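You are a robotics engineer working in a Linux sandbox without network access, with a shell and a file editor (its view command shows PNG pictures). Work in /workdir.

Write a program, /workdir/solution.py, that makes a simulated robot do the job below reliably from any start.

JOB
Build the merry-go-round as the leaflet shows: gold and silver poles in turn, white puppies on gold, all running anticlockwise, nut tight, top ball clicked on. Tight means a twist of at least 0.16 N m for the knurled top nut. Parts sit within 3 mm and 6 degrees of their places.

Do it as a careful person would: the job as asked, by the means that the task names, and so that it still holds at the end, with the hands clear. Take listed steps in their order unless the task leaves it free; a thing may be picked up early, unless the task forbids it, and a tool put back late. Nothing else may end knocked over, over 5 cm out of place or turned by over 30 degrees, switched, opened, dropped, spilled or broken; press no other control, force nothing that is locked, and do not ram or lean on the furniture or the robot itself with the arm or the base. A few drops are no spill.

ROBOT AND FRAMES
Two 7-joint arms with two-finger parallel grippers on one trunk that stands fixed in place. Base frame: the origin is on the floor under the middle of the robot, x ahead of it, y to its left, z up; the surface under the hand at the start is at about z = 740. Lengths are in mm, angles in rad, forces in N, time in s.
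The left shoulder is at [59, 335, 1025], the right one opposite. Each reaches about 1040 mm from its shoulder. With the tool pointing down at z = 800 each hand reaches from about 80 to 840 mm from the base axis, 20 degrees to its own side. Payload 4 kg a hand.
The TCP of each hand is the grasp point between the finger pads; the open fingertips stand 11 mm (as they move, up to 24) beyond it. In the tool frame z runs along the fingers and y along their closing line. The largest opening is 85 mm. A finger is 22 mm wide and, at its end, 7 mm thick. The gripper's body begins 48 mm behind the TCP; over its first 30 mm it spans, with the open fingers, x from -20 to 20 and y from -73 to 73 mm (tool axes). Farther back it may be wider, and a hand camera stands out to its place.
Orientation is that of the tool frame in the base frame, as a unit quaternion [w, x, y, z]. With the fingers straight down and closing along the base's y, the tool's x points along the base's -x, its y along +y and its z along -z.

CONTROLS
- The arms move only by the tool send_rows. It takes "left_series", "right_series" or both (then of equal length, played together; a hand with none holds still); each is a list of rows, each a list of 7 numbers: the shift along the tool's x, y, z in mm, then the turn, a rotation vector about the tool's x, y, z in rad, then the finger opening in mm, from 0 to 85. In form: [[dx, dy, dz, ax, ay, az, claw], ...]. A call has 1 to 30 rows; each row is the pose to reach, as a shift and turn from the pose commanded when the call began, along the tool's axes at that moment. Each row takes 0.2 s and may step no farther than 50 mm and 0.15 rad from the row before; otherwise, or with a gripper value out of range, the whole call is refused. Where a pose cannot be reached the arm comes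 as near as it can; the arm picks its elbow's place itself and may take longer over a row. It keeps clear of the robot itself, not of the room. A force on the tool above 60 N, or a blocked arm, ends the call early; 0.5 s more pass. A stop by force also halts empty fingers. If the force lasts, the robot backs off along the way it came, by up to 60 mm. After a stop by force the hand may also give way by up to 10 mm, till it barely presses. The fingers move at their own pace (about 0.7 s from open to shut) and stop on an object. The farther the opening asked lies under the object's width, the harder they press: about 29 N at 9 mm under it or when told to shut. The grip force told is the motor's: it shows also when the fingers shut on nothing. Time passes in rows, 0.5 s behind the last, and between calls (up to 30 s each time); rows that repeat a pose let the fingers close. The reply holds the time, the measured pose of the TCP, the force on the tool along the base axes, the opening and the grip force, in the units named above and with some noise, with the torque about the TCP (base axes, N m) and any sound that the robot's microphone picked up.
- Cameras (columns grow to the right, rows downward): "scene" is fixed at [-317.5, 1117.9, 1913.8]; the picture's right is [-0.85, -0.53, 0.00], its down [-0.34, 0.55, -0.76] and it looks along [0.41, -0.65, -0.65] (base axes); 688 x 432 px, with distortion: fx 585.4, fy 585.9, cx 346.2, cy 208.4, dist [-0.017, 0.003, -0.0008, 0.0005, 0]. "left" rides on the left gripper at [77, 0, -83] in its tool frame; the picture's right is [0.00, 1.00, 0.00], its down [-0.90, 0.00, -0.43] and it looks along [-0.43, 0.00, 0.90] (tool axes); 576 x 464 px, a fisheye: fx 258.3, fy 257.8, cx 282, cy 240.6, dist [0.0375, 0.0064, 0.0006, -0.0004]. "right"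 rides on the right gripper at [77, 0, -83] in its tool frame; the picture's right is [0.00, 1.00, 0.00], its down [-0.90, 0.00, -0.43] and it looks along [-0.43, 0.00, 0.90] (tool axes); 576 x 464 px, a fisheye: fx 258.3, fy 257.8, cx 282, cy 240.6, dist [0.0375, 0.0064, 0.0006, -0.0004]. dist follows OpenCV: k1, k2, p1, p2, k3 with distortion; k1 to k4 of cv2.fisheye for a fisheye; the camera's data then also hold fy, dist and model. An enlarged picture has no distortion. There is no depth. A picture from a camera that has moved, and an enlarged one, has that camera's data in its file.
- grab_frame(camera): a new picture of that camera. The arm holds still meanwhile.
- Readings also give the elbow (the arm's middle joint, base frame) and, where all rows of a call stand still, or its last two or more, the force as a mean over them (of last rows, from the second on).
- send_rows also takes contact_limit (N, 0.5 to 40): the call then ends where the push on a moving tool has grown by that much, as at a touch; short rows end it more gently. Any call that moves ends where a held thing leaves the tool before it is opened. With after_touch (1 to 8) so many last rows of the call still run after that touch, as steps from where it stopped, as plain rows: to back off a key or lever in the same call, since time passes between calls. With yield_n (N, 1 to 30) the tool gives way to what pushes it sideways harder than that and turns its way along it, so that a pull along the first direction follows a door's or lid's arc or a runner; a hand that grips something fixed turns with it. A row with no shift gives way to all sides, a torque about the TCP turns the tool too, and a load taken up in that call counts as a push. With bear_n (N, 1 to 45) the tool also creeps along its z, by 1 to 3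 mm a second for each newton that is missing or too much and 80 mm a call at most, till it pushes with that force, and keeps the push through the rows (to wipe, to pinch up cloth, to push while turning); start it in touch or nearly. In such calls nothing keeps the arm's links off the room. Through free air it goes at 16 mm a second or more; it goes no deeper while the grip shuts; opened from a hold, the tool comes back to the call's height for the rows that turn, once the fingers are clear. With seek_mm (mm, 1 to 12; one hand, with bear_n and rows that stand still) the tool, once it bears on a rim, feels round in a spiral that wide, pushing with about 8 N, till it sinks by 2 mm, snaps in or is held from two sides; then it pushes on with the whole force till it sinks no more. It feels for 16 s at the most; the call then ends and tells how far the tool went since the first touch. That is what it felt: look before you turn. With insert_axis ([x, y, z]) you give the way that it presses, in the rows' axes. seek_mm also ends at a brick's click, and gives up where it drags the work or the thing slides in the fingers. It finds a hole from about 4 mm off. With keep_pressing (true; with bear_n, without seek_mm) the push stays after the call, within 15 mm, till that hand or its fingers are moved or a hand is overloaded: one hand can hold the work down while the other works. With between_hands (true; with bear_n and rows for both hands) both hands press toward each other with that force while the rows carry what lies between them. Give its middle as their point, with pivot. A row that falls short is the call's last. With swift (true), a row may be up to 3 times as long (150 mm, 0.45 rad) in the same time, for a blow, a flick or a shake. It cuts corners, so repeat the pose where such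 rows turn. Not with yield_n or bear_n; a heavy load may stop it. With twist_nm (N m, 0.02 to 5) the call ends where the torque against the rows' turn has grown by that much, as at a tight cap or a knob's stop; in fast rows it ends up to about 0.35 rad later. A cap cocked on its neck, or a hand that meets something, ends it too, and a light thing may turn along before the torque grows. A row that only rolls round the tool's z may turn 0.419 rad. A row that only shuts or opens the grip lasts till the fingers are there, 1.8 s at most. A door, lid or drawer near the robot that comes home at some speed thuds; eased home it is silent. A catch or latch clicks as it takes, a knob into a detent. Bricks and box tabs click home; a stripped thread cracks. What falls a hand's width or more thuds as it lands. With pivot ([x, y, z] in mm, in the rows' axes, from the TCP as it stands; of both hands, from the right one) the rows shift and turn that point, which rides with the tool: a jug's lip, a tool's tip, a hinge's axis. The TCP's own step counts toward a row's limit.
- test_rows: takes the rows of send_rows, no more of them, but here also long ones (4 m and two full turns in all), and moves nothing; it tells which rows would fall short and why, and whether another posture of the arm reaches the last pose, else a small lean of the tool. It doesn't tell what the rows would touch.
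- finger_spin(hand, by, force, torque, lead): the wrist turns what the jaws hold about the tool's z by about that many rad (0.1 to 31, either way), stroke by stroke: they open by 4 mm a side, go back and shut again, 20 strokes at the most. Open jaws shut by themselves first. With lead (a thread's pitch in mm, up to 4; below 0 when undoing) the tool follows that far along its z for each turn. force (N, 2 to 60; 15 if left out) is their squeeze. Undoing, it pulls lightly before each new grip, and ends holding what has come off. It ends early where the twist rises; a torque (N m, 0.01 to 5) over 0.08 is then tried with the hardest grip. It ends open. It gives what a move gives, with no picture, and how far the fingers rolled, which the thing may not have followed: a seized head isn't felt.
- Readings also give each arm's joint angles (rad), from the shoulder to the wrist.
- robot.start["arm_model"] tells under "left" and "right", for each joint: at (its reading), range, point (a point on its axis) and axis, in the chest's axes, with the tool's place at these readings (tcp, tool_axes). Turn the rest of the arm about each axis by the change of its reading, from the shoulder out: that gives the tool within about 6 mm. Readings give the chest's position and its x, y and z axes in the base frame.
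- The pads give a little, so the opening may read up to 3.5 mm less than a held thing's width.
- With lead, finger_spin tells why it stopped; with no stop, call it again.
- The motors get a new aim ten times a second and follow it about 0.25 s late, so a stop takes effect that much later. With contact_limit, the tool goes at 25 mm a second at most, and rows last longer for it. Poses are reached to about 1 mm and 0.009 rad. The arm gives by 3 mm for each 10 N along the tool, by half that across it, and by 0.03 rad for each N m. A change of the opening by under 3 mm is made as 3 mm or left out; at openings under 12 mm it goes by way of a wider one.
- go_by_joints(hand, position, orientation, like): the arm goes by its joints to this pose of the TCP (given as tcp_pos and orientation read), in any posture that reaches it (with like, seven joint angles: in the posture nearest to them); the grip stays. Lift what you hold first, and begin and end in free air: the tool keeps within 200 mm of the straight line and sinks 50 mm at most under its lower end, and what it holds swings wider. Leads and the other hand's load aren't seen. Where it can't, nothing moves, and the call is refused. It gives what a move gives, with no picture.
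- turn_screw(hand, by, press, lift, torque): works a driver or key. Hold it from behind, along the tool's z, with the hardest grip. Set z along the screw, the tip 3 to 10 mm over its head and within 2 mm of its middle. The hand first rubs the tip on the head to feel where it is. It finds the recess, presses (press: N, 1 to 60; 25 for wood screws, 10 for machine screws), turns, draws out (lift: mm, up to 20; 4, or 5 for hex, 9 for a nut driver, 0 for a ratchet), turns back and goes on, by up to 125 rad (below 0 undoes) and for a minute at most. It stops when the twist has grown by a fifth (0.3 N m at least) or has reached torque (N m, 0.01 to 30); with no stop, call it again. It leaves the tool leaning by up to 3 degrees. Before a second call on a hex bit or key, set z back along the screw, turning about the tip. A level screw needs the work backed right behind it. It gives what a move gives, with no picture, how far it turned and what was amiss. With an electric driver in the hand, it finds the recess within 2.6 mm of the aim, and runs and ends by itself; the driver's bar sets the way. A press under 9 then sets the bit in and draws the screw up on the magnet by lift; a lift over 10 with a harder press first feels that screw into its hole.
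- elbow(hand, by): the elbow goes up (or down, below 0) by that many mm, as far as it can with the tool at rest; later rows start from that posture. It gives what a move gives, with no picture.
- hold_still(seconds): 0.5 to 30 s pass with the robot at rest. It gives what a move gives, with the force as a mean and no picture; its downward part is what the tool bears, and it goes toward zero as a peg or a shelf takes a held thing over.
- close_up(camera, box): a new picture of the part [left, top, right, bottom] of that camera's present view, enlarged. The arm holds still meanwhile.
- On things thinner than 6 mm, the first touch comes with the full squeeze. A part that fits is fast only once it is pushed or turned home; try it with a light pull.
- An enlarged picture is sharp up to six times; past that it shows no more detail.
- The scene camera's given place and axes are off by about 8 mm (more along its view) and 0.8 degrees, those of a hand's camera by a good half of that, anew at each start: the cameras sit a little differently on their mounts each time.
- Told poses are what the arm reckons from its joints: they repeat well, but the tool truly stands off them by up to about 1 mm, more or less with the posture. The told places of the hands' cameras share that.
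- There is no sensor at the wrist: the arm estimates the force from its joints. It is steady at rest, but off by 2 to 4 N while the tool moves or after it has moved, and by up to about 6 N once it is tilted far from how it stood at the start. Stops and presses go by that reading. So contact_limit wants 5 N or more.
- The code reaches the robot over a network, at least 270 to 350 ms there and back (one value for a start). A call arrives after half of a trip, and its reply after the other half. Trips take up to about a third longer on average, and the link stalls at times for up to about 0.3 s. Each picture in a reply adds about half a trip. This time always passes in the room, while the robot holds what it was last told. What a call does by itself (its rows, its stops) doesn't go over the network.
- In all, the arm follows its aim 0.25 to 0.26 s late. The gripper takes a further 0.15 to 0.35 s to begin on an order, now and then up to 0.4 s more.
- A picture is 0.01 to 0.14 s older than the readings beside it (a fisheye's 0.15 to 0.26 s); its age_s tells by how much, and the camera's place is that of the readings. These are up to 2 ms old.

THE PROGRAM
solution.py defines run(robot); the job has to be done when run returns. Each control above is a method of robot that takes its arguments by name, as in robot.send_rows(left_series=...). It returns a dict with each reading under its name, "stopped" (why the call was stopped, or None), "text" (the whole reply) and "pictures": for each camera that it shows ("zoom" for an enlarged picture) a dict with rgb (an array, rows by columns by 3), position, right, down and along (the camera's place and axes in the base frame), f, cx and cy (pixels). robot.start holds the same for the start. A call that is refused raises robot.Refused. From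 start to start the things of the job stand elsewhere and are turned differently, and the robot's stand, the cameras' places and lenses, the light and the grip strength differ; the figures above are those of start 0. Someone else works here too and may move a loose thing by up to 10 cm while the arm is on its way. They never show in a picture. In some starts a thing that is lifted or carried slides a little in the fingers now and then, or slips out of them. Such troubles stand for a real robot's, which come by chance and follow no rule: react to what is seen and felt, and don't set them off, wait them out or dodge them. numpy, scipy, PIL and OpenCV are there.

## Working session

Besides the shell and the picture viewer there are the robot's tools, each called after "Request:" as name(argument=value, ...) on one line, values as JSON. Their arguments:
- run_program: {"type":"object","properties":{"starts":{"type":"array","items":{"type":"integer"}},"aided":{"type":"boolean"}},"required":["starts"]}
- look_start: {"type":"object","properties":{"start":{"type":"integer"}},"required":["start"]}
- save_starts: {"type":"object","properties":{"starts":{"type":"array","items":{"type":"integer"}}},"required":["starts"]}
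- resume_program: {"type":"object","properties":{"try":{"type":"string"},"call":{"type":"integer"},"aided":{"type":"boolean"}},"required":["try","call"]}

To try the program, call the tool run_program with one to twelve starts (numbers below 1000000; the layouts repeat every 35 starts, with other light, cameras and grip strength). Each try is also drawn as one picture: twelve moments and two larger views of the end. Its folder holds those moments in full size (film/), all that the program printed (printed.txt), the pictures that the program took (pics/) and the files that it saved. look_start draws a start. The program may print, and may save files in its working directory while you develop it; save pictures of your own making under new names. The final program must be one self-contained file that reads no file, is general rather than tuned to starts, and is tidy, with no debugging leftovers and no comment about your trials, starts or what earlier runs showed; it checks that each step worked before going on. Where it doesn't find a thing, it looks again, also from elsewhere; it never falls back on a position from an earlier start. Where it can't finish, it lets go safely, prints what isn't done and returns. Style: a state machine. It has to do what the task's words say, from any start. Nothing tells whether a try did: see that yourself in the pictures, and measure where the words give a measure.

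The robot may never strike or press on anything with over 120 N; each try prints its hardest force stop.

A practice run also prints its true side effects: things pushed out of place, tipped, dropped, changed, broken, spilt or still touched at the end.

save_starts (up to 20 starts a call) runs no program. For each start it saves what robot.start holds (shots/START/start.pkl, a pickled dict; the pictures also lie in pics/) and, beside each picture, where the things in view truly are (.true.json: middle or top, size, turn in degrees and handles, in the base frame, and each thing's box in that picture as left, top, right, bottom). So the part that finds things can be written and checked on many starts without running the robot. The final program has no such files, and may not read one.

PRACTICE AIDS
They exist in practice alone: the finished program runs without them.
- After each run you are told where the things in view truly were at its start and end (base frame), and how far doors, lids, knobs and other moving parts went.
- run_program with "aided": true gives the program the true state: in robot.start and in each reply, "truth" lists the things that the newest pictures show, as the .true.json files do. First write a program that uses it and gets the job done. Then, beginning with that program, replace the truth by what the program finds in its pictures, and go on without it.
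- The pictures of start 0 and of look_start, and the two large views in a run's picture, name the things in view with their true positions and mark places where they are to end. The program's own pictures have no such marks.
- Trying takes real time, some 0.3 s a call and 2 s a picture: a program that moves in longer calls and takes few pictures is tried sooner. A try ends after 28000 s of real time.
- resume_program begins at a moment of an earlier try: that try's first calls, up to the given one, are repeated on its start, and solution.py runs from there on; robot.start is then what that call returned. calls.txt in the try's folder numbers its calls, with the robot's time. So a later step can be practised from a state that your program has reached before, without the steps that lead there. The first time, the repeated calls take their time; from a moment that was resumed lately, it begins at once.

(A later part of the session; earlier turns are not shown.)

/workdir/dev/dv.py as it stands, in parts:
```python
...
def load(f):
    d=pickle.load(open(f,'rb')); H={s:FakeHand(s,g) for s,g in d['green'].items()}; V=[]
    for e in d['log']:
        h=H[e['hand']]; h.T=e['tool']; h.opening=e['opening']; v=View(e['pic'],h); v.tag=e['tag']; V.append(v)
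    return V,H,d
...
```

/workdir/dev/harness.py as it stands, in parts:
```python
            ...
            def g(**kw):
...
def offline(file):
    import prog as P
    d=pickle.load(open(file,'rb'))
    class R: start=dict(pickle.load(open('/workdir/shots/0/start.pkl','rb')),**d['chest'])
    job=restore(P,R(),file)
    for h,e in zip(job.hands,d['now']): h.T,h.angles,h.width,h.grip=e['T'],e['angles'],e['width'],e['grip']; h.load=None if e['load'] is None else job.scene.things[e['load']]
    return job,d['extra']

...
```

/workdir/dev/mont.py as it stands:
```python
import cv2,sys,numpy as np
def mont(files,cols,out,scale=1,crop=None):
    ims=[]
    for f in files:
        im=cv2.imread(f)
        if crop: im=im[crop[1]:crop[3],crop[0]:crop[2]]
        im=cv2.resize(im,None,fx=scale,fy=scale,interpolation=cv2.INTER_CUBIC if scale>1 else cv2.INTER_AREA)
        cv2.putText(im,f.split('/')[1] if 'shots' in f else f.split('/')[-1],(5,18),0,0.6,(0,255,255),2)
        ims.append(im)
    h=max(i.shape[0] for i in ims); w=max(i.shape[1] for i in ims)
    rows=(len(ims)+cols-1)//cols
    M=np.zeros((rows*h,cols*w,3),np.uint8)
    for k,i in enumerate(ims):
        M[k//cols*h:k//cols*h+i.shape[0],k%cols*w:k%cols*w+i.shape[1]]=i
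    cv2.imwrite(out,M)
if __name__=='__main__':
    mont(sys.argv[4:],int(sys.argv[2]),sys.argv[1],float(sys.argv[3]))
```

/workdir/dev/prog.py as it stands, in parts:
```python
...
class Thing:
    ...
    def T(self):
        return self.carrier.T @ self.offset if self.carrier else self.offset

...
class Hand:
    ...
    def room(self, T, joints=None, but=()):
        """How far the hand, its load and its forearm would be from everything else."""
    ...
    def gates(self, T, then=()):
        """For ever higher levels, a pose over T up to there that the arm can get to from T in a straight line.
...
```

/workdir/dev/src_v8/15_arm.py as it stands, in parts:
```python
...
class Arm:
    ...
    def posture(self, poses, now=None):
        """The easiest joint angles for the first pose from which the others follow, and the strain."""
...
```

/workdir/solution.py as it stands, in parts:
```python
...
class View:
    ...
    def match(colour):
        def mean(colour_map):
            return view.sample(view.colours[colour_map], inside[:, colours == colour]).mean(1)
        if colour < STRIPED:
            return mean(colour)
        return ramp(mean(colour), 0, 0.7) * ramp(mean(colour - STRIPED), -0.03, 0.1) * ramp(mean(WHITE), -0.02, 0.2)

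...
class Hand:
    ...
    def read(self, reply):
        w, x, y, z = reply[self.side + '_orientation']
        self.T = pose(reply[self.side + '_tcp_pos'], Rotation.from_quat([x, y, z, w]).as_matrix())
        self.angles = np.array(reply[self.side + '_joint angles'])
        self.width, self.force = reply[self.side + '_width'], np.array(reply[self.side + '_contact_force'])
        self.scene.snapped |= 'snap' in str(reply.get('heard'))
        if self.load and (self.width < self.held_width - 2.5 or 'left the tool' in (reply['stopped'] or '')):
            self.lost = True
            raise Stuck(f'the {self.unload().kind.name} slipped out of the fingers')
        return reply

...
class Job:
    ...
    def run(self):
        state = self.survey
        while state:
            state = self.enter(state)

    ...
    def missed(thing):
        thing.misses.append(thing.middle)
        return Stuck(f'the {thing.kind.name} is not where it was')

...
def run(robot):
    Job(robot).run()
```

```bash
cd /workdir; cp dev/solution_v7.py solution.py; cd dev; cat > sf.py <<'E'
"""short log without clutter"""
import sys,subprocess,re
o=subprocess.run(['python3','sl.py',sys.argv[1]],capture_output=True,text=True).stdout
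o=re.sub(r'\n\s+(truth leans|TWIST|FLIPPED|calibrate|\[\(\'leaflet)[^\n]*','',o); o=re.sub(r'\n\s+\n','\n',o); o=re.sub(r'\n    +',' ',o); o=re.sub(r"\{\d+ None \{'heard[^}]*\}[^}]*\}",'{thud}',o); o=o.replace(' slipped out of the fingers',' slipped').replace(' is not where it was',' missed')
lo,hi=int(sys.argv[2]),int(sys.argv[3])
for l in o.split('\n'):
    m=re.match(r'\[(\d+) ',l)
    if m and lo<=int(m[1])<=hi and ('!!' in l or '<' in l or len(sys.argv)>4): print(re.sub(' +',' ',l)[:520])
E
python3 sf.py ../runs/044_start77 0 3000
```

```text
[99 231s] bearing ring: l4:.89/2.2 m5:.93 (R t39 y90) f6:.91 !! FORCED DROP bearing ring share 0.52 at [ 503. -222. 913.] {thud} !! insert: the bearing ring slipped (forced) <recover@123> <search@125> moved: []
[162 351s] bearing ring: l8:.72/2.1 m9:.93 (R t21 y-178) f10:.88 h11:.88 f12:.95/1.6 {189 touch z981.0} {192 touch z981.2} !! insert: the bearing ring does not go on <recover@193> <search@194> moved: [] l13:.94/2.8 h14:.96 f15:.93 l16:.99/1.2
[337 693s] gold pole: l35:.90/1.2 m36:.95 (R t28 y90) f37:.94 !! FORCED DROP gold pole share 0.17 at [ 502. -201. 916.] !! insert: the gold pole slipped (forced) <recover@362> <search@364> moved: [('gold pole', [502, -194, 806], [489, -153, 764], 93)]
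[392 819s] gold pole: <drag@392>
[400 863s] gold pole: l39:.91/2.1 m40:.05/32.7 !! inspect: the gold pole missed <recover@416> <search@416> moved: [('gold pole', [514, -55, 764], [489, -149, 764], 93)]
[452 989s] gold pole: <drag@452>
[462 1037s] gold pole: l42:.92 m43:.15/40.3 !! inspect: the gold pole missed <recover@478> <search@478> moved: [('gold pole', [514, -53, 764], [491, -157, 764], 93)]
[514 1186s] gold pole: <drag@514>
[522 1237s] gold pole: l45:.91 m46:.17/40.0 !! inspect: the gold pole missed <recover@538> <search@538> moved: [('gold pole', [515, -53, 763], [489, -149, 764], 93)]
[564 1373s] gold pole: <drag@564>
[572 1415s] gold pole: l48:.94/1.1 m49:.03/36.8 !! inspect: the gold pole missed <recover@589> <search@589> moved: [('gold pole', [514, -53, 764], [489, -150, 764], 93)]
[624 1554s] gold pole: <give_up@624> !! Not done: gold pole (choose)
[624 1554s] silver pole: l51:.90/1.6 m52:.97 (R t28 y-180) f53:.97 {645 LOST z895.8} !! grasp: the silver pole slipped <recover@645>
[647 1598s] silver pole: l54:.90 m55:.94/1.0 (R t29 y-180) f56:.96 !! FORCED DROP silver pole share 0.8 at [ 578. 61. 1079.] {thud} !! insert: the silver pole slipped (forced) <recover@673> <search@675> moved: []
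[707 1712s] silver pole: !! inspect: there is no clear view <recover@707>
[707 1712s] silver pole: !! inspect: there is no clear view <recover@707> <search@707> moved: []
[727 1760s] silver pole: !! inspect: there is no clear view <recover@729>
[729 1769s] silver pole: !! inspect: there is no clear view <recover@729> <search@729> moved: []
[758 1824s] silver pole: !! inspect: there is no clear view <recover@760> <give_up@760> !! Not done: silver pole (choose)
[855 2005s] silver pole: l75:.85 m76:.88 (R t28 y90) f77:.79 {878 LOST z951.7} !! insert: the silver pole slipped <recover@878> <search@880> moved: [('silver pole', [521, -201, 821], [624, 102, 783], 92)]
[969 2252s] white puppy: l87:.84 l88:.92/1.3 m89:.94/1.4 (L t20 y-90) f90:.85 !! FORCED DROP white puppy share 0.17 at [483. 216. 847.] !! insert: the white puppy slipped (forced) <recover@993> <search@995> moved: [('white puppy', [483, 209, 777], [440, 114, 746], 90)]
[1073 2492s] white puppy: l101:.85 l102:.78 m103:.88/1.1 (L t20 y-90) f104:.86 !! FORCED DROP white puppy share 0.05 at [424. 302. 896.] {thud} !! insert: the white puppy slipped (forced) <recover@1099> <search@1101> moved: [('white puppy', [424, 294, 777], [441, 290, 764], 90)]
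[1195 2796s] brown puppy: l116:.82 l117:.89 m118:.91/3.5 (L t20 y90) f119:.84 !! FORCED DROP brown puppy share 0.54 at [481. 117. 876.] {thud} {thud} !! insert: the brown puppy slipped (forced) <recover@1219> <search@1221> moved: [('base', [596, 51, 848], [596, 51, 848], 0), ('turntable', [596, 51, 785], [597, 51, 785], 0), ('bearing ring', [596, 51, 767], [596, 51, 767], 0), ('drum', [596, 51, 820], [596, 51, 820], 0), ('spacer', [596, 51, 859], [596, 51, 859], 0), ('gold pole', [548, 94, 826], [549, 93, 826], 0),
[1251 2897s] brown puppy: m120:.30/15.5 !! inspect: the brown puppy missed <recover@1257> <search@1257> moved: []
[1279 2988s] brown puppy: m121:.38/11.1 !! inspect: the brown puppy missed <recover@1286> <search@1286> moved: [('brown puppy', [586, -165, 806], [484, -143, 764], 90)]
[1318 3134s] brown puppy: m122:.47/43.1 !! inspect: the brown puppy missed <recover@1324> <search@1324> moved: [('base', [596, 51, 848], [597, 51, 848], 0), ('turntable', [597, 51, 785], [598, 51, 785], 0), ('bearing ring', [596, 51, 767], [597, 51, 767], 0), ('drum', [596, 51, 820], [597, 51, 820], 0), ('spacer', [596, 51, 859], [597, 51, 859], 0), ('gold pole', [549, 93, 826], [550, 93, 826], 0), ('silver pole', [536, 31, 826], [537, 30, 826], 0), ('gold pole', [584, -12, 826], [585, -12, 826], 0), ('silver pole'
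[1356 3261s] brown puppy: m123:.51/14.0 !! inspect: the brown puppy missed <recover@1362> <search@1362> moved: []
[1384 3368s] brown puppy: m124:.51/16.3 !! inspect: the brown puppy missed <recover@1390> <search@1390> moved: [('brown puppy', [485, -159, 764], [598, -179, 795], 90)]
[1421 3495s] brown puppy: m125:.37/17.1 !! inspect: the brown puppy missed <recover@1427> <give_up@1427> !! Not done: brown puppy (choose)
[1427 3540s] brown puppy: l126:.91/1.5 l127:.98 m128:.91/2.0 (L t20 y-90) f129:.91 !! FORCED DROP brown puppy share 0.09 at [436. 360. 951.] {thud} !! insert: the brown puppy slipped (forced) <recover@1454> <search@1456> moved: [('base', [597, 51, 848], [596, 51, 848], 0), ('turntable', [596, 51, 785], [595, 51, 785], 0), ('bearing ring', [597, 51, 767], [596, 51, 767], 0), ('drum', [597, 51, 820], [596, 51, 820], 0), ('spacer', [597, 51, 859], [596, 51, 859], 0), ('gold pole', [548, 93, 825], [547, 93, 825], 0), (
[1486 3676s] brown puppy: m130:.24/13.2 !! inspect: the brown puppy missed <recover@1492> <search@1492> moved: [('base', [596, 51, 848], [595, 51, 848], 0), ('turntable', [595, 51, 785], [595, 51, 785], 0), ('bearing ring', [596, 51, 767], [595, 51, 767], 0), ('drum', [596, 51, 820], [595, 51, 820], 0), ('spacer', [596, 51, 859], [595, 51, 859], 0), ('gold pole', [547, 93, 825], [546, 93, 825], 0), ('silver pole', [535, 31, 825], [534, 31, 825], 0), ('gold pole', [583, -12, 826], [582, -12, 826], 0), ('silver pole'
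[1514 3769s] brown puppy: m131:.30/5.3 !! inspect: the brown puppy missed <recover@1522> <search@1522> moved: [('brown puppy', [586, -165, 806], [483, -143, 764], 90)]
[1553 3915s] brown puppy: m132:.48/15.7 !! inspect: the brown puppy missed <recover@1559> <search@1559> moved: [('base', [595, 51, 848], [595, 51, 848], 0), ('turntable', [595, 51, 785], [594, 51, 785], 0), ('bearing ring', [595, 51, 767], [595, 51, 767], 0), ('drum', [595, 51, 820], [595, 51, 820], 0), ('spacer', [595, 51, 859], [595, 51, 859], 0), ('gold pole', [546, 93, 825], [546, 93, 825], 0), ('silver pole', [534, 31, 825], [533, 31, 825], 0), ('gold pole', [582, -12, 826], [581, -12, 826], 0), ('silver pole'
[1591 4042s] brown puppy: m133:.55/40.5 !! inspect: the brown puppy missed <recover@1597> <search@1597> moved: [('base', [595, 51, 848], [594, 51, 848], 0), ('turntable', [594, 51, 785], [593, 51, 785], 0), ('bearing ring', [595, 51, 767], [594, 51, 767], 0), ('drum', [595, 51, 820], [594, 51, 820], 0), ('spacer', [595, 51, 859], [594, 51, 859], 0), ('gold pole', [546, 93, 825], [545, 93, 825], 0), ('silver pole', [533, 31, 825], [532, 31, 825], 0), ('gold pole', [581, -12, 826], [580, -12, 826], 0), ('silver pole'
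[1619 4149s] brown puppy: m134:.55/16.5 !! inspect: the brown puppy missed <recover@1625> <search@1625> moved: []
[1663 4319s] brown puppy: m136:.50/18.2 !! inspect: the brown puppy missed <recover@1670> <give_up@1670> !! Not done: brown puppy (choose)
[1701 4440s] bead: l143:.81 m144:.95 (R t0 y-135) f145:.97 !! FORCED DROP bead share 0.5 at [507. -98. 907.] {thud} !! insert: the bead slipped (forced) <recover@1724> <search@1726> moved: [('silver pole', [584, 59, 827], [499, -212, 763], 92)]
[1789 4609s] nut: l152:.83/1.0 m153:.94 (R t0 y-90) f154:.97 !! FORCED DROP nut share 0.92 at [ 598. 21. 1008.] {thud} !! insert: the nut slipped (forced) <recover@1817> <search@1819> moved: [('nut', [598, 21, 901], [535, -152, 764], 0)]
[1841 4704s] nut: l155:.92 m156:.95/3.2 (R t0 y180) f157:.96 h158:.95 f159:.86 l160:.36/2.2 l161:.43/2.6 !! check: the nut is not in its place <recover@1879> <search@1879> moved: []
[1910 4845s] nut: m162:.61/32.9 !! inspect: the nut missed <recover@1919> <search@1919> moved: []
[1956 4976s] nut: <drag@1956> !! drag: the nut cannot be gripped <recover@1956> <search@1956> moved: []
[1985 5090s] nut: m165:.41/6.7 !! inspect: the nut missed <recover@1993> <search@1993> moved: []
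[2045 5276s] nut: m169:.59/4.5 (L t5 y-145) f170:.47 !! grasp: the nut does not lie as it was measured <recover@2056> <search@2056> moved: []
[2162 5593s] nut: <give_up@2162> !! Not done: nut (choose)
```

```bash
cd /workdir/dev; python3 sf.py ../runs/044_start79 0 3000 | cut -c1-420 | awk '!/aim: the right arm has no free way/ || n++<2'; echo; python3 sf.py ../runs/044_start80 400 1000 | cut -c1-420 | awk '!/aim: the right arm has no free way/ || n++<2'
```

```text
[96 224s] spacer: l4:.37/3.0 !! aim: the base missed <recover@103> <search@103> moved: [('base', [428, -61, 850], [375, -30, 850], 0)]
[266 553s] gold pole: l29:.94 m30:.96/1.4 (R t28 y0) f31:.98 !! FORCED DROP gold pole share 0.32 at [ 363. -138. 955.] {thud} !! insert: the gold pole slipped (forced) <recover@291> <search@293> moved: []
[356 694s] silver pole: l38:.90 m39:.94/2.0 (R t28 y0) f40:.97 !! FORCED DROP silver pole share 0.11 at [ 336. -238. 979.] !! insert: the silver pole slipped (forced) <recover@381> <search@383> moved: []
[544 1070s] gold pole: l64:.88 m65:.91/1.8 (R t15 y0) f66:.98 !! FORCED DROP gold pole share 0.94 at [ 359. -112. 945.] !! insert: the gold pole slipped (forced) <recover@571> <search@573> moved: [('gold pole', [360, -108, 826], [345, -125, 746], 93)]
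[604 1177s] gold pole: m67:.51/11.3 !! inspect: the gold pole missed <recover@613> <search@613> moved: []
[644 1280s] gold pole: m68:.85/77.0 (L t21 y61) f69:.30 !! grasp: the gold pole does not lie as it was measured <recover@654>
[654 1358s] gold pole: l70:.94/1.1 m71:.63/77.0 !! inspect: the gold pole missed <recover@671> <search@671> moved: [('gold pole', [340, -117, 822], [360, -165, 764], 93)]
[693 1450s] gold pole: m72:.90/7.4 (L t19 y106) f73:.93 POSTURE 710 [0.65, -0.1, 0.99, 2.0, 0.13, 1.16, 2.25] [0.271, 0.253, 0.353, 1.621, -0.157, 1.337, 1.932] t: 1548.6 left_tcp_pos: [451.4, 308.1, 1033.5] left_orientation: [-0.04, -0.615, 0.788, -0.013] left_contact_force: [0.2, 2.1, -0.3] left_wrist_torque: [-0.52, -0.04, -0.02] left_width: 0.0 left_grip_ {710 LOST z1033.5} !! insert: the gold pole slipped <recov
[774 1684s] silver pole: l80:.86 m81:.55/44.2 !! inspect: the silver pole missed <recover@787> <search@787> moved: [('silver pole', [325, -232, 806], [272, -209, 763], 92)]
[909 1986s] white puppy: l98:.90 l99:.93 m100:.87 (L t20 y-82) f101:.83 !! FORCED DROP white puppy share 0.45 at [335. 82. 886.] !! insert: the white puppy slipped (forced) <recover@933> <search@935> moved: []
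[955 2070s] white puppy: m102:.26/18.6 !! inspect: the white puppy missed <recover@963> <search@963> travel stuck the left arm did not arrive: None stuck_977.pkl !! search: the left arm did not arrive: None moved: [] <recover@977> <search@977> moved: [('base', [374, -31, 849], [374, -30, 849], 0), ('turntable', [374, -30, 785], [374, -30, 785], 0), ('bearing ring', [374, -31, 767], [374, -30, 767], 0), ('drum', [374,
[1007 2200s] white puppy: m103:.53/23.9 !! inspect: the white puppy missed <recover@1013> <search@1013> moved: [('white puppy', [336, 75, 760], [275, 571, 757], 174)]
[1033 2306s] white puppy: m104:.42/21.2 !! inspect: the white puppy missed <recover@1041> <search@1041> moved: [('base', [374, -30, 849], [374, -30, 849], 0), ('turntable', [374, -30, 785], [373, -29, 785], 0), ('bearing ring', [374, -30, 767], [374, -30, 767], 0), ('drum', [374, -30, 821], [374, -30, 821], 0), ('spacer', [374, -30, 859], [374, -30, 859], 0), ('gold pole', [435, -10, 826], [434, -10, 826], 0), ('silv
[1070 2430s] white puppy: m105:.44/19.2 !! inspect: the white puppy missed <recover@1078> <search@1078> moved: []
[1108 2563s] white puppy: m106:.34/21.6 !! inspect: the white puppy missed <recover@1114> <give_up@1114> !! Not done: white puppy (choose)
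[1114 2601s] white puppy: l107:.84 l108:.82 m109:.93/1.4 (L t20 y98) f110:.84 !! FORCED DROP white puppy share 0.68 at [338. 0. 977.] {thud} !! insert: the white puppy slipped (forced) <recover@1139> <search@1141> moved: [('white puppy', [334, 1, 797], [312, -12, 794], 174)]
[1168 2763s] white puppy: m112:.87 (R t45 y110) f113:.84 travel stuck the right arm has no free way stuck_1183.pkl !! insert: the right arm has no free way <recover@1183> <search@1183> moved: [] travel stuck the right arm has no free way stuck_1200.pkl !! insert: the right arm has no free way <recover@1200> travel stuck the right arm has no free way stuck_1200.pkl !! insert: the right arm has no free way <recover@120
[1224 2961s] white puppy: travel stuck the right arm has no free way stuck_1224.pkl !! aim: the right arm has no free way <recover@1224>
[1224 2961s] white puppy: travel stuck the right arm has no free way stuck_1224.pkl !! aim: the right arm has no free way <recover@1224> <search@1224> travel stuck the right arm has no free way stuck_1224.pkl !! search: the right arm has no free way moved: [] <recover@1224> <give_up@1224> !! Not done: white puppy (choose)
[1256 3043s] bead: l121:.91 m122:.96/2.2 (R t25 y165) f123:.93 !! FORCED DROP bead share 0.54 at [ 326. -176. 924.] {thud} !! insert: the bead slipped (forced) <recover@1279> <search@1281> moved: [('bead', [326, -176, 766], [298, -119, 748], 0)]
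[1351 3226s] nut: l130:.79 m131:.81/1.5 (R t0 y90) f132:.94 !! FORCED DROP nut share 0.3 at [ 439. -306. 862.] !! insert: the nut slipped (forced) <recover@1378> <search@1380> moved: []
[1442 3400s] nut: <screw@1442> l139:.96 l140:.96/4.2 l141:.41 {1456 None {'fingers rolled': 16.005, 'strokes': 6} right: F=[0.8, -1.1, 1.1] w=41.7 p=[373.1, -30.5, 965.8] z965.8} {1457 None {'fingers rolled': 14.137, 'strokes': 6} right: F=[-1.3, -0.3, -0.6] w=41.7 p=[372.7, -30.4, 964.9] z964.9} {1458 the twist at the wrist rose to the torque asked for {'fingers rolled': 7.645, 'strokes': 5} right: F=[-0.8, 0.2, 0.4
[1460 3604s] top ball: l143:.87 m144:.97/1.7 (L t25 y105) travel stuck the left arm has no free way stuck_1474.pkl !! grasp: the left arm has no free way <recover@1474>
[1474 3628s] top ball: l145:.91 m146:.98 (L t25 y105) f147:.95 REF travel stuck the left arm finds no way stuck_1495.pkl !! insert: the left arm finds no way <recover@1495> <search@1496> moved: [] !! aim: there is no clear view <recover@1516> !! aim: there is no clear view <recover@1516> <search@1516> moved: [] !! aim: there is no clear view <recover@1536> !! aim: there is no clear view <recover@1536> <search@1536> m

[486 971s] gold pole: l55:.95 m56:.95/1.0 (R t15 y-90) f57:.96 !! FORCED DROP gold pole share 0.89 at [ 564. -118. 939.] !! insert: the gold pole slipped (forced) <recover@512> <search@514> moved: [('gold pole', [566, -115, 788], [537, -126, 745], 93)]
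[591 1173s] silver pole: l67:.90 m68:.93/1.2 (R t0 y90) f69:.95 !! FORCED DROP silver pole share 0.38 at [ 534. -260. 911.] !! insert: the silver pole slipped (forced) <recover@616> <search@618> moved: [('silver pole', [535, -260, 826], [502, -257, 763], 92)]
[649 1265s] silver pole: m70:.66/3.0 !! inspect: the silver pole missed <recover@655> <search@655> moved: []
[693 1399s] silver pole: l72:.88 m73:.90 (R t31 y170) f74:.94 {715 LOST z1018.8} !! insert: the silver pole slipped <recover@715> <search@717> moved: [('silver pole', [458, -263, 806], [504, -298, 763], 92)]
[745 1511s] silver pole: l76:.89 !! inspect: there is no clear view <recover@753> <search@753> moved: []
[784 1600s] silver pole: l77:.92 !! inspect: there is no clear view <recover@791>
[791 1617s] silver pole: l78:.91 !! inspect: there is no clear view <recover@798> <search@798> moved: []
[830 1694s] silver pole: l79:.89 !! inspect: there is no clear view <recover@837> <give_up@837> !! Not done: silver pole (choose)
[837 1710s] white puppy: l80:.93 l81:.95/0.9 m82:.94/1.4 (L t20 y90) f83:.84 !! FORCED DROP white puppy share 0.86 at [612. 50. 934.] {thud} !! insert: the white puppy slipped (forced) <recover@865> <search@867> moved: [('white puppy', [614, 45, 798], [588, 76, 757], 174)]
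[985 2079s] white puppy: l102:.90 l103:.91 m104:.75/1.0 (L t20 y-90) f105:.93 !! FORCED DROP white puppy share 0.67 at [518. 14. 950.] {thud} !! insert: the white puppy slipped (forced) <recover@1012> <search@1014> moved: [('white puppy', [526, 13, 798], [405, -38, 746], 90)]
```

```bash
cd /workdir/dev; ls ../runs/044_*/stuck*; cat > t44.py <<'E'
"""why no free way"""
from dv import *
import harness,prog as P
np.set_printoptions(precision=2,suppress=True,linewidth=200)
for f in sys.argv[1:]:
    job,e=harness.offline(f); h=[h for h in job.hands if h.side==e['side']][0]; o=job.hands[h is job.hands[0]]
    print(f[-28:],h.side,'load',h.load and h.load.kind.name,'at',h.T[:3,3],'z',h.T[:3,2],'q',h.angles,'room',round(h.room(h.T),1)); print('   other',o.T[:3,3],o.angles,'goal',e['goal'][:3,3],e['goal'][:3,2],round(h.room(e['goal']),1),h.arm.posture([e['goal'],*e['then']],h.angles))
    print('   start gates',[(int(g[2,3]),round(h.room(g))) for g in h.gates(h.T)][::2]); print('   end gates',[(int(g[2,3]),round(h.room(g))) for g in h.gates(e['goal'],e['then'])][::2])
E
python3 t44.py ../runs/044_start79/stuck_{977,1183,1224,1474,1495}.pkl $(ls ../runs/044_start80/stuck* | sort -V | head -3) $(ls ../runs/044_start12/stuck* | sort -V | head -3); cat src/15_arm.py
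```

```text
../runs/044_start12/stuck_1135.pkl
../runs/044_start12/stuck_1137.pkl
../runs/044_start79/stuck_1183.pkl
../runs/044_start79/stuck_1200.pkl
../runs/044_start79/stuck_1224.pkl
../runs/044_start79/stuck_1474.pkl
../runs/044_start79/stuck_1495.pkl
../runs/044_start79/stuck_977.pkl
../runs/044_start80/stuck_1056.pkl
../runs/044_start80/stuck_1085.pkl
ns/044_start79/stuck_977.pkl left load None at [ 298.1  459.5 1081. ] z [ 0.   -0.01 -1.  ] q [-0.4  -0.09  0.1   1.84  0.    1.4  -0.03] room 30
   other [ 300.2 -460.2 1084.9] [-0.43 -0.09  0.06  1.82  0.01  1.41 -0.29] goal [ 300.  460. 1085.] [ 0.  0. -1.] 30 (array([-0.48, -0.1 ,  0.  ,  1.82,  0.  ,  1.41, -0.04]), np.float64(0.20627037150405766))
   start gates [(1081, 30), (1081, 30), (1081, 30), (1081, 30), (1081, 30), (1081, 30), (1140, 30), (1200, 30)]
   end gates [(1085, 30), (1085, 30), (1085, 30), (1085, 30), (1085, 30), (1085, 30), (1140, 30), (1200, 30)]
s/044_start79/stuck_1183.pkl right load white puppy at [310.4   7.  916. ] z [ 0.25 -0.67 -0.7 ] q [ 1.28  0.83  0.04  1.34  0.44  1.63 -2.58] room 12.1
   other [ 299.5  459.4 1085.5] [-0.43 -0.1   0.06  1.82  0.01  1.41 -0.3 ] goal [379.72 442.18 787.24] [ 0.    0.71 -0.7 ] 12.1 (array([ 0.72,  1.32, -0.89,  1.02,  0.87,  0.38,  0.12]), np.float64(3.018514720689173))
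   start gates [(916, 12), (916, 12), (916, 12), (960, 30), (1020, 30), (1080, 30), (1110, 30), (1110, 30)]
   end gates [(787, 12), (840, 5), (840, 5), (840, 5), (840, 5), (840, 5), (840, 5), (840, 5)]
s/044_start79/stuck_1224.pkl right load None at [380.4 441.6 810.7] z [-0.01  0.71 -0.7 ] q [ 0.71  1.3  -0.9   1.02  0.83  0.4   0.15] room 20.4
   other [ 260.   479.8 1085.7] [ 0.03 -0.33  0.37  1.99  0.24  1.3  -0.67] goal [ 300. -460. 1085.] [ 0.  0. -1.] 30 (array([-0.48, -0.09,  0.  ,  1.82, -0.  ,  1.41, -0.05]), np.float64(0.5287800460192403))
   start gates [(810, 20), (840, 30), (900, 11), (960, 4), (960, 4), (960, 4), (960, 4), (960, 4)]
   end gates [(1085, 30), (1085, 30), (1085, 30), (1085, 30), (1085, 30), (1085, 30), (1140, 30), (1200, 30)]
s/044_start79/stuck_1474.pkl left load None at [ 294.8 -350.4  857.1] z [-0.08 -0.39 -0.92] q [ 0.86  1.02 -0.67  1.08  0.45  0.83 -2.76] room 30
   other [ 299.6 -459.9 1084.3] [ 1.01 -0.38  1.08  1.84  0.33  1.49 -0.77] goal [ 281.63 -387.94  829.98] [ 0.11 -0.41 -0.91] -3.6 (array([ 0.98,  1.07, -0.7 ,  1.09,  0.85,  0.79, -0.44]), np.float64(3.40780449306517))
   start gates [(857, 30), (857, 30), (900, 14), (900, 14), (900, 14), (900, 14), (1110, 21), (1200, 30)]
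   end gates [(829, -4), (829, -4), (829, -4), (829, -4), (829, -4), (829, -4), (829, -4), (829, -4)]
s/044_start79/stuck_1495.pkl left load top ball at [ 254.4 -301.5 1201.3] z [ 0.12 -0.41 -0.91] q [ 0.99  0.7  -0.93  0.61  0.7   1.56 -0.2 ] room 5.3
   other [ 299.6 -459.9 1084.3] [ 1.01 -0.38  1.08  1.84  0.33  1.49 -0.77] goal [382.93 -15.02 987.31] [-0.5  -0.84 -0.21] 11.3 (array([-0.11,  0.88, -0.48,  1.72, -0.96,  1.32, -0.84]), np.float64(0.5837472288837449))
   start gates [(1201, 5), (1201, 5), (1201, 5), (1201, 5), (1201, 5), (1201, 5), (1201, 5), (1201, 5)]
   end gates [(987, 11), (987, 11), (987, 11), (987, 11), (1020, 30), (1080, 30), (1140, 30), (1200, 30)]
s/044_start80/stuck_1056.pkl right load white puppy at [410.3 -46.6 804.6] z [-0.29  0.46 -0.84] q [ 0.11  0.79 -0.3   1.8  -0.51  0.78 -0.95] room 26.2
   other [ 299.4  459.8 1083.6] [-0.4  -0.09  0.09  1.82  0.01  1.41 -0.04] goal [414.9  442.06 782.1 ] [ 0.22  0.81 -0.54] 12.1 (array([ 0.65,  1.41, -0.99,  1.22,  2.37,  0.37, -1.4 ]), np.float64(3.048426460230707))
   start gates [(804, 26), (840, 30), (900, 30), (960, 30), (1020, 30), (1080, 30), (1140, 30), (1200, 30)]
   end gates [(782, 12), (840, 30), (870, 11), (870, 11), (870, 11), (870, 11), (870, 11), (870, 11)]
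s/044_start80/stuck_1085.pkl right load None at [415.7 441.5 850.1] z [ 0.22  0.81 -0.55] q [ 0.64  1.31 -1.02  1.25  2.15  0.39 -1.23] room 24.5
   other [ 299.7  460.1 1084.9] [ 0.21 -0.14  0.62  1.84  0.08  1.41 -1.44] goal [ 300. -460. 1085.] [ 0.  0. -1.] 30 (array([ 0.27, -0.12,  0.65,  1.82,  0.07,  1.42,  0.11]), np.float64(0.6863866022640037))
   start gates [(850, 25), (850, 25), (870, 12), (870, 12), (870, 12), (870, 12), (870, 12), (870, 12)]
   end gates [(1085, 30), (1085, 30), (1085, 30), (1085, 30), (1085, 30), (1085, 30), (1140, 30), (1200, 30)]
s/044_start12/stuck_1135.pkl right load brown puppy at [ 309.   381.7 1021.9] z [ 0.2   0.44 -0.88] q [ 0.99  0.87 -0.72  0.89  0.74  1.08  0.08] room -81.5
   other [ 300.1  459.7 1084.6] [-0.42 -0.09  0.06  1.82  0.01  1.41 -0.3 ] goal [ 640.35 -293.83  781.58] [-0.37 -0.21 -0.91] 11.0 (array([ 0.22,  1.26,  0.26,  0.62, -0.06,  1.68, -2.7 ]), np.float64(1.8732594968372902))
   start gates [(1021, -82), (1021, -82), (1021, -82), (1021, -82), (1021, -82), (1080, -82), (1140, -81), (1200, 5)]
   end gates [(781, 11), (840, 30), (900, 30), (960, 30), (1020, 30), (1020, 30), (1020, 30), (1020, 30)]
s/044_start12/stuck_1137.pkl right load brown puppy at [ 312.1  388.7 1049. ] z [ 0.16  0.34 -0.93] q [ 1.12  0.98 -0.68  0.44  0.67  1.42  0.28] room -89.9
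   other [ 300.1  459.7 1084.6] [-0.42 -0.09  0.06  1.82  0.01  1.41 -0.3 ] goal [ 640.35 -293.83  781.58] [-0.37 -0.21 -0.91] 11.0 (array([ 0.22,  1.26,  0.26,  0.62, -0.06,  1.68, -2.7 ]), np.float64(1.9230094968372902))
   start gates [(1049, -90), (1049, -90), (1049, -90), (1049, -90), (1049, -90), (1080, -62), (1140, -13), (1170, -12)]
   end gates [(781, 11), (840, 30), (900, 30), (960, 30), (1020, 30), (1020, 30), (1020, 30), (1020, 30)]
# ---------------------------------------------------------------- arms

LENS = pose([76.8, 0, -82.7], turn(Y, -np.radians(25.5)) @ turn(Z, np.pi / 2))


def tool_axes(yaw, tilt=0.0):
    """Fingers down and the camera toward the robot, then tilted (the camera rises) and turned."""
    return turn(Z, yaw) @ np.diag([-1.0, 1, -1]) @ turn(Y, tilt)


def fingertip(opening):
    """How far the fingertips stand beyond the TCP."""
    return np.sqrt(57.5 ** 2 - (opening / 2 - 5.7) ** 2) - 33


def bar(start, end, half_x, half_thickness, spacing):
    """A link with blunt ends between two (y, z) points of the tool frame."""
    start, end = np.array([0, *start]), np.array([0, *end])
    length, t = np.linalg.norm(end - start), half_thickness
    corners = [(-t, -0.4 * t), (-0.4 * t, -t), (0.4 * t, -t), (t, -0.4 * t)]
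    corners += [(-x, length - z) for x, z in corners]
    along = unit(end - start)
    return prism(corners, half_x, spacing=spacing).at(pose(start, np.column_stack([np.cross(X, along), X, along])))


@functools.cache
def gripper_body():
    palm = prism([(-20, -48), (20, -48), (41, -80), (41, -100), (-41, -100), (-41, -80)], 20, spacing=5)
    wrist = lathe([(0, -76), (20, -76), (32, -93), (39, -95), (39, -142), (46, -150), (46, -356), (0, -356)], spacing=9)
    return (palm.at(pose(R=turn(Z, np.pi / 2))) + wrist + block(12, 21, -123, -82, spacing=4).at(pose([-37, 0, 0]))
            + block(18, 17, -30, -4, spacing=5).at(LENS) + prism([(37, -128), (37, -113), (70, -98), (70, -113)], 12, spacing=6)
            + block(24, 47, -176, -128, spacing=8).at(pose([59, 0, 0])))


@functools.cache
def gripper(opening):
    """The whole hand in the tool frame, at an opening in whole mm."""
    pad, tip = opening / 2, fingertip(opening)
    knuckle = (55 + 7 * opening / 85, -63 - 24 * opening / 85)
    finger = (block(11, 3.75, tip - 37.5, tip, spacing=2.5).at(pose([0, pad + 3.75, 0]))
              + block(9, 3, tip - 40, tip - 5, spacing=3).at(pose([0, pad + 10, 0]))
              + bar((13.2, -77), (pad + 7.5, tip - 45), 19.5, 6.5, 4)
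              + bar((pad + 25.5, tip - 51), knuckle, 13.5, 6.5, 4)
              + bar((pad + 9, tip - 44), (pad + 25.5, tip - 51), 13.5, 6, 5)
              + bar((30, -83), knuckle, 13.5, 6.5, 6))
    return gripper_body() + finger + finger.at(pose(R=turn(Z, np.pi)))


class Arm:
    """The kinematics of one arm, from the robot's own model of it."""
    SWIVELS = np.radians(np.arange(-84, 85, 7.0))

    def __init__(self, model, chest):
        self.rest, (self.low, self.high) = np.array(model['at']), np.array(model['range']).T
        self.points, self.axes = carry(chest, model['point']), unit(model['axis']) @ chest[:3, :3].T
        self.tool = chest @ pose(model['tcp'], orthonormal(np.transpose(model['tool_axes'])))
        self.shoulder, elbow, wrist = self.points[1::2]
        self.side = np.sign(self.shoulder[1])
        self.columns = np.array([self.shoulder, self.shoulder * [1, -1, 1], chest[:3, 3]])[:, :2]
        self.upper, self.lower, self.hand = np.linalg.norm(np.diff([self.shoulder, elbow, wrist, self.tool[:3, 3]], axis=0), axis=1)
        rough = self.chain(unit(elbow - self.shoulder)[None], unit(wrist - elbow)[None], self.tool)
        self.signs = np.sign((rough[0, 1:-1] * self.axes).sum(1))
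        rough[0, 1:-1] = self.axes * self.signs[:, None]
        self.rest_twists = self.twists(rough)[0]

    @staticmethod
    def chain(upper, lower, tool):
        first = unit(np.cross(Z, upper))
        first *= np.where(first[:, 1:2] < 0, -1, 1)
        return np.stack(np.broadcast_arrays(Y, Z, first, upper, unit(np.cross(upper, lower)), lower,
                                            unit(np.cross(lower, tool[:3, 2])), tool[:3, 2], tool[:3, 1]), 1)

    @staticmethod
    def twists(chain):
        before, axis, after = chain[:, :-2], chain[:, 1:-1], chain[:, 2:]
        return np.arctan2((np.cross(before, after) * axis).sum(-1), (before * after).sum(-1))

    def forward(self, angles):
        """The tool's pose and the places of shoulder, elbow and wrist."""
        T, joints = np.eye(4), []
        for point, axis, angle in zip(self.points, self.axes, angles - self.rest):
            joints.append(carry(T, point))
            R = turn(axis, angle)
            T = T @ pose(point - R @ point, R)
        return T @ self.tool, np.array(joints[1::2])

    def postures(self, T):
        """For each swivel of the elbow, joint angles near those that give the pose, and their strain."""
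        wrist = T[:3, 3] - self.hand * T[:3, 2]
        span, way = np.linalg.norm(wrist - self.shoulder), unit(wrist - self.shoulder)
        along = (span ** 2 + self.upper ** 2 - self.lower ** 2) / (2 * span)
        if not self.upper - self.lower < span < self.upper + self.lower - 12 or np.linalg.norm(self.columns - wrist[:2], axis=1).min() < 165:
            return np.zeros((len(self.SWIVELS), 7)), np.full(len(self.SWIVELS), np.inf)
        up = unit(Z - way * way[2])
        out = np.outer(np.cos(self.SWIVELS), up) + np.outer(np.sin(self.SWIVELS), np.cross(way, up))
        elbow = self.shoulder + along * way + np.sqrt(self.upper ** 2 - along ** 2) * out
        twists = self.twists(self.chain(unit(elbow - self.shoulder), unit(wrist - elbow), T))
        angles = wrap(self.rest + self.signs * (twists - self.rest_twists))
        room = np.minimum(angles - self.low, self.high - angles)
        inward = self.side * (self.shoulder[1] - elbow[:, 1])
        strain = (3 * np.exp(-room / 0.18).sum(1) + 0.6 * self.SWIVELS ** 2 + 0.1 * angles[:, 0] ** 2
                  + (np.maximum(inward, 0) / 200) ** 2)
        free = (elbow[:, 2] > 1080) & (np.linalg.norm(elbow[:, :2] - self.columns[2], axis=1) > 130)
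        return angles, np.where((room.min(1) > 0.09) & free, strain, np.inf)

    def posture(self, poses, now=None):
        """The easiest joint angles for the first pose from which the others follow, and the strain."""
        angles, strains = zip(*map(self.postures, poses))
        strain = np.max(strains, axis=0)
        for before, after in zip(angles, angles[1:]):
            strain[np.abs(after - before)[:, 3:].max(1) > 1.6] = np.inf
        if now is not None:
            strain = strain + 0.25 * np.abs(angles[0] - now).max(1)
        return angles[0][strain.argmin()], strain.min()

    def nearest(self, T, now):
        """The joint angles for the pose that lie nearest to the present ones; the present ones, if none lie near."""
        angles, _ = self.postures(T)
        usable = ((angles > self.low) & (angles < self.high)).all(1)
        gap = np.where(usable, np.abs(angles - now).max(1), np.inf)
        return angles[gap.argmin()] if gap.min() < 1.4 else now
```

```bash
cd /workdir; R=runs/044_start; python3 dev/mont.py dev/m1.png 2 0.55 ${R}77/fits/038_*.jpg ${R}77/fits/156_*.jpg ${R}77/fits/161_*.jpg ${R}79/fits/067_*.jpg ${R}79/fits/071_*.jpg ${R}79/fits/102_*.jpg ${R}79/fits/103_*.jpg ${R}80/fits/070_*.jpg; cd dev;  python3 sf.py ../runs/044_start12 0 3000 | cut -c1-330; grep -A8 '^\[392' ../runs/044_start77/log.txt | cut -c1-250; sed -n 392,402p ../runs/044_start77/calls.txt | cut -c1-300
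```

```text
[290 620s] gold pole: l40:.86 m41:.96/1.2 (R t15 y180) f42:.99 !! FORCED DROP gold pole share 0.1 at [ 332. -216. 977.] {thud} !! insert: the gold pole slipped (forced) <recover@315> <search@317> moved: [('gold pole', [329, -216, 806], [425, -312, 763], 93)]
[348 718s] gold pole: l43:.92 m44:.56/21.5 !! inspect: the gold pole missed <recover@364> <search@364> moved: []
[458 1036s] gold pole: l57:.91 m58:.92/1.5 (R t15 y180) f59:.97 !! FORCED DROP gold pole share 0.25 at [ 364. -159. 898.] !! insert: the gold pole slipped (forced) <recover@482> <search@484> moved: [('gold pole', [360, -159, 820], [339, -148, 763], 93)]
[574 1316s] silver pole: l71:.89 m72:.94/1.2 (R t28 y180) f73:.94 !! FORCED DROP silver pole share 0.68 at [458. -70. 999.] {thud} !! insert: the silver pole slipped (forced) <recover@600> <search@602> moved: [('silver pole', [459, -64, 788], [408, -52, 745], 92)]
[723 1618s] white puppy: l90:.89 l91:.86 m92:.92/1.3 (L t20 y93) f93:.80 !! FORCED DROP white puppy share 0.18 at [345. 196. 912.] {thud} !! insert: the white puppy slipped (forced) <recover@747> <search@749> moved: [('white puppy', [345, 200, 777], [354, 44, 757], 174)]
[844 1893s] white puppy: l105:.90 l106:.94/1.0 m107:.91/1.4 (L t20 y93) f108:.78 !! FORCED DROP white puppy share 0.03 at [284. 290. 947.] {thud} !! insert: the white puppy slipped (forced) <recover@872>
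[889 1992s] white puppy: m112:.81 (R t25 y108) f113:.86 !! grasp: the fingers closed to 38.5 mm on the white puppy <recover@905> <search@907> moved: [('base', [458, 55, 849], [458, 55, 849], 0), ('turntable', [458, 55, 785], [459, 55, 785], 0), ('bearing ring', [458, 55, 768], [458, 55, 768], 0), ('drum', [458, 55, 821], [458, 5
[931 2105s] white puppy: m114:.79/1.2 (R t25 y105) f115:.85 !! grasp: the fingers closed to 38.5 mm on the white puppy <recover@943>
[945 2172s] white puppy: m116:.80/1.8 (R t25 y102) f117:.83 !! grasp: the fingers closed to 38.5 mm on the white puppy <recover@957> <search@959> moved: [('base', [458, 55, 849], [459, 55, 849], 0), ('turntable', [459, 55, 785], [460, 55, 785], 0), ('bearing ring', [458, 55, 768], [459, 55, 768], 0), ('drum', [458, 55, 821], [45
[992 2279s] white puppy: m118:.81/2.0 (R t25 y99) f119:.83 !! grasp: the fingers closed to 38.8 mm on the white puppy <recover@1005>
[1007 2355s] white puppy: m120:.87/1.6 (R t25 y96) f121:.82 !! grasp: the fingers closed to 38.8 mm on the white puppy <recover@1022> <search@1024> moved: [('base', [459, 55, 849], [460, 55, 849], 0), ('turntable', [460, 55, 785], [460, 55, 785], 0), ('bearing ring', [459, 55, 768], [460, 55, 768], 0), ('drum', [459, 55, 821], [
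[1058 2482s] white puppy: m122:.82/2.1 (R t28 y94) f123:.78 !! grasp: the fingers closed to 38.5 mm on the white puppy <recover@1071> <give_up@1073> !! Not done: white puppy (choose)
[1073 2543s] brown puppy: l124:.89/2.2 l125:.95 m126:.84/1.6 (L t20 y-87) f127:.86 !! FORCED DROP brown puppy share 0.11 at [292. 362. 843.] !! insert: the brown puppy slipped (forced) <recover@1100> <search@1102> moved: [('base', [460, 55, 849], [458, 54, 849], 0), ('turntable', [458, 54, 786], [457, 54, 786], 0), ('bearing rin
[1122 2629s] brown puppy: m128:.82/5.1 (R t29 y-88) f129:.81 travel stuck the right arm has no free way stuck_1135.pkl !! insert: the right arm has no free way <recover@1135> {1136 stopped in row 14 (right hand): the arm was blocked (hand on the other arm); the commanded pose is now the measured one {} right: F=[-0.6, 3.1, -0.8]
[1304 3052s] bead: l158:.92 m159:.93/1.3 (R t0 y165) f160:.95 !! FORCED DROP bead share 0.09 at [ 466. -272. 840.] !! insert: the bead slipped (forced) <recover@1327> <search@1329> moved: [('bead', [466, -272, 766], [463, -250, 766], 0)]
[1391 3193s] nut: l167:.89 m168:.98/1.4 (R t45 y105) f169:.95 !! FORCED DROP nut share 0.46 at [ 373. -161. 892.] {thud} !! insert: the nut slipped (forced) <recover@1415> <search@1417> moved: [('nut', [371, -152, 764], [409, -152, 764], 0)]
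[1439 3270s] nut: l170:.92 m171:.97/3.1 (R t0 y-179) f172:.95 h173:.96 f174:.93 l175:.33/1.5 l176:.42/3.2 !! check: the nut is not in its place <recover@1476> <search@1476> moved: []
[1516 3402s] nut: <drag@1516> !! drag: the nut cannot be gripped <recover@1516> <search@1516> moved: []
[1553 3496s] nut: <drag@1553> !! drag: the nut cannot be gripped <recover@1553> <search@1553> moved: []
[1581 3584s] nut: <drag@1581> !! drag: the nut cannot be gripped <recover@1581> <search@1581> moved: []
[1620 3680s] nut: <drag@1620> !! drag: the nut cannot be gripped <recover@1620> <search@1620> moved: []
[1656 3762s] nut: <drag@1656> !! drag: the nut cannot be gripped <recover@1656> <give_up@1656> !! Not done: nut (choose)
[392 t=819 real=708] next_step gold pole
[392 t=819 real=708] choose gold pole
[392 t=819 real=725] drag gold pole
[400 t=863 real=751] next_step gold pole
[400 t=863 real=751] choose gold pole
[400 t=863 real=752] aim gold pole
   loc#39 q=0.91 at [596.9  52.2 784.4] d=[ 1.1  0.9 -1.6] rot=[-0.2  0.1 -0. ] lean=0.3 true-[-0.9 -0.1  1.8]
[409 t=882 real=763] inspect gold pole
   meas#40 q=0.05 at [509.5 -57.2 795.9] d=[-4.8 -1.7 32.3] rot=[ 74.  -91.  -51.8] lean=25.6 true-[-37.  -37.3  10.6]
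  !! inspect: the gold pole is not where it was
[416 t=897 real=778] recover gold pole
392 819.7 s close_up
393 845.5 s send_rows
394 849.4 s go_by_joints
395 851.0 s send_rows
396 853.1 s send_rows
397 855.0 s send_rows
398 857.0 s send_rows
399 861.9 s send_rows
400 863.3 s send_rows
401 865.3 s send_rows
402 870.3 s go_by_joints
```

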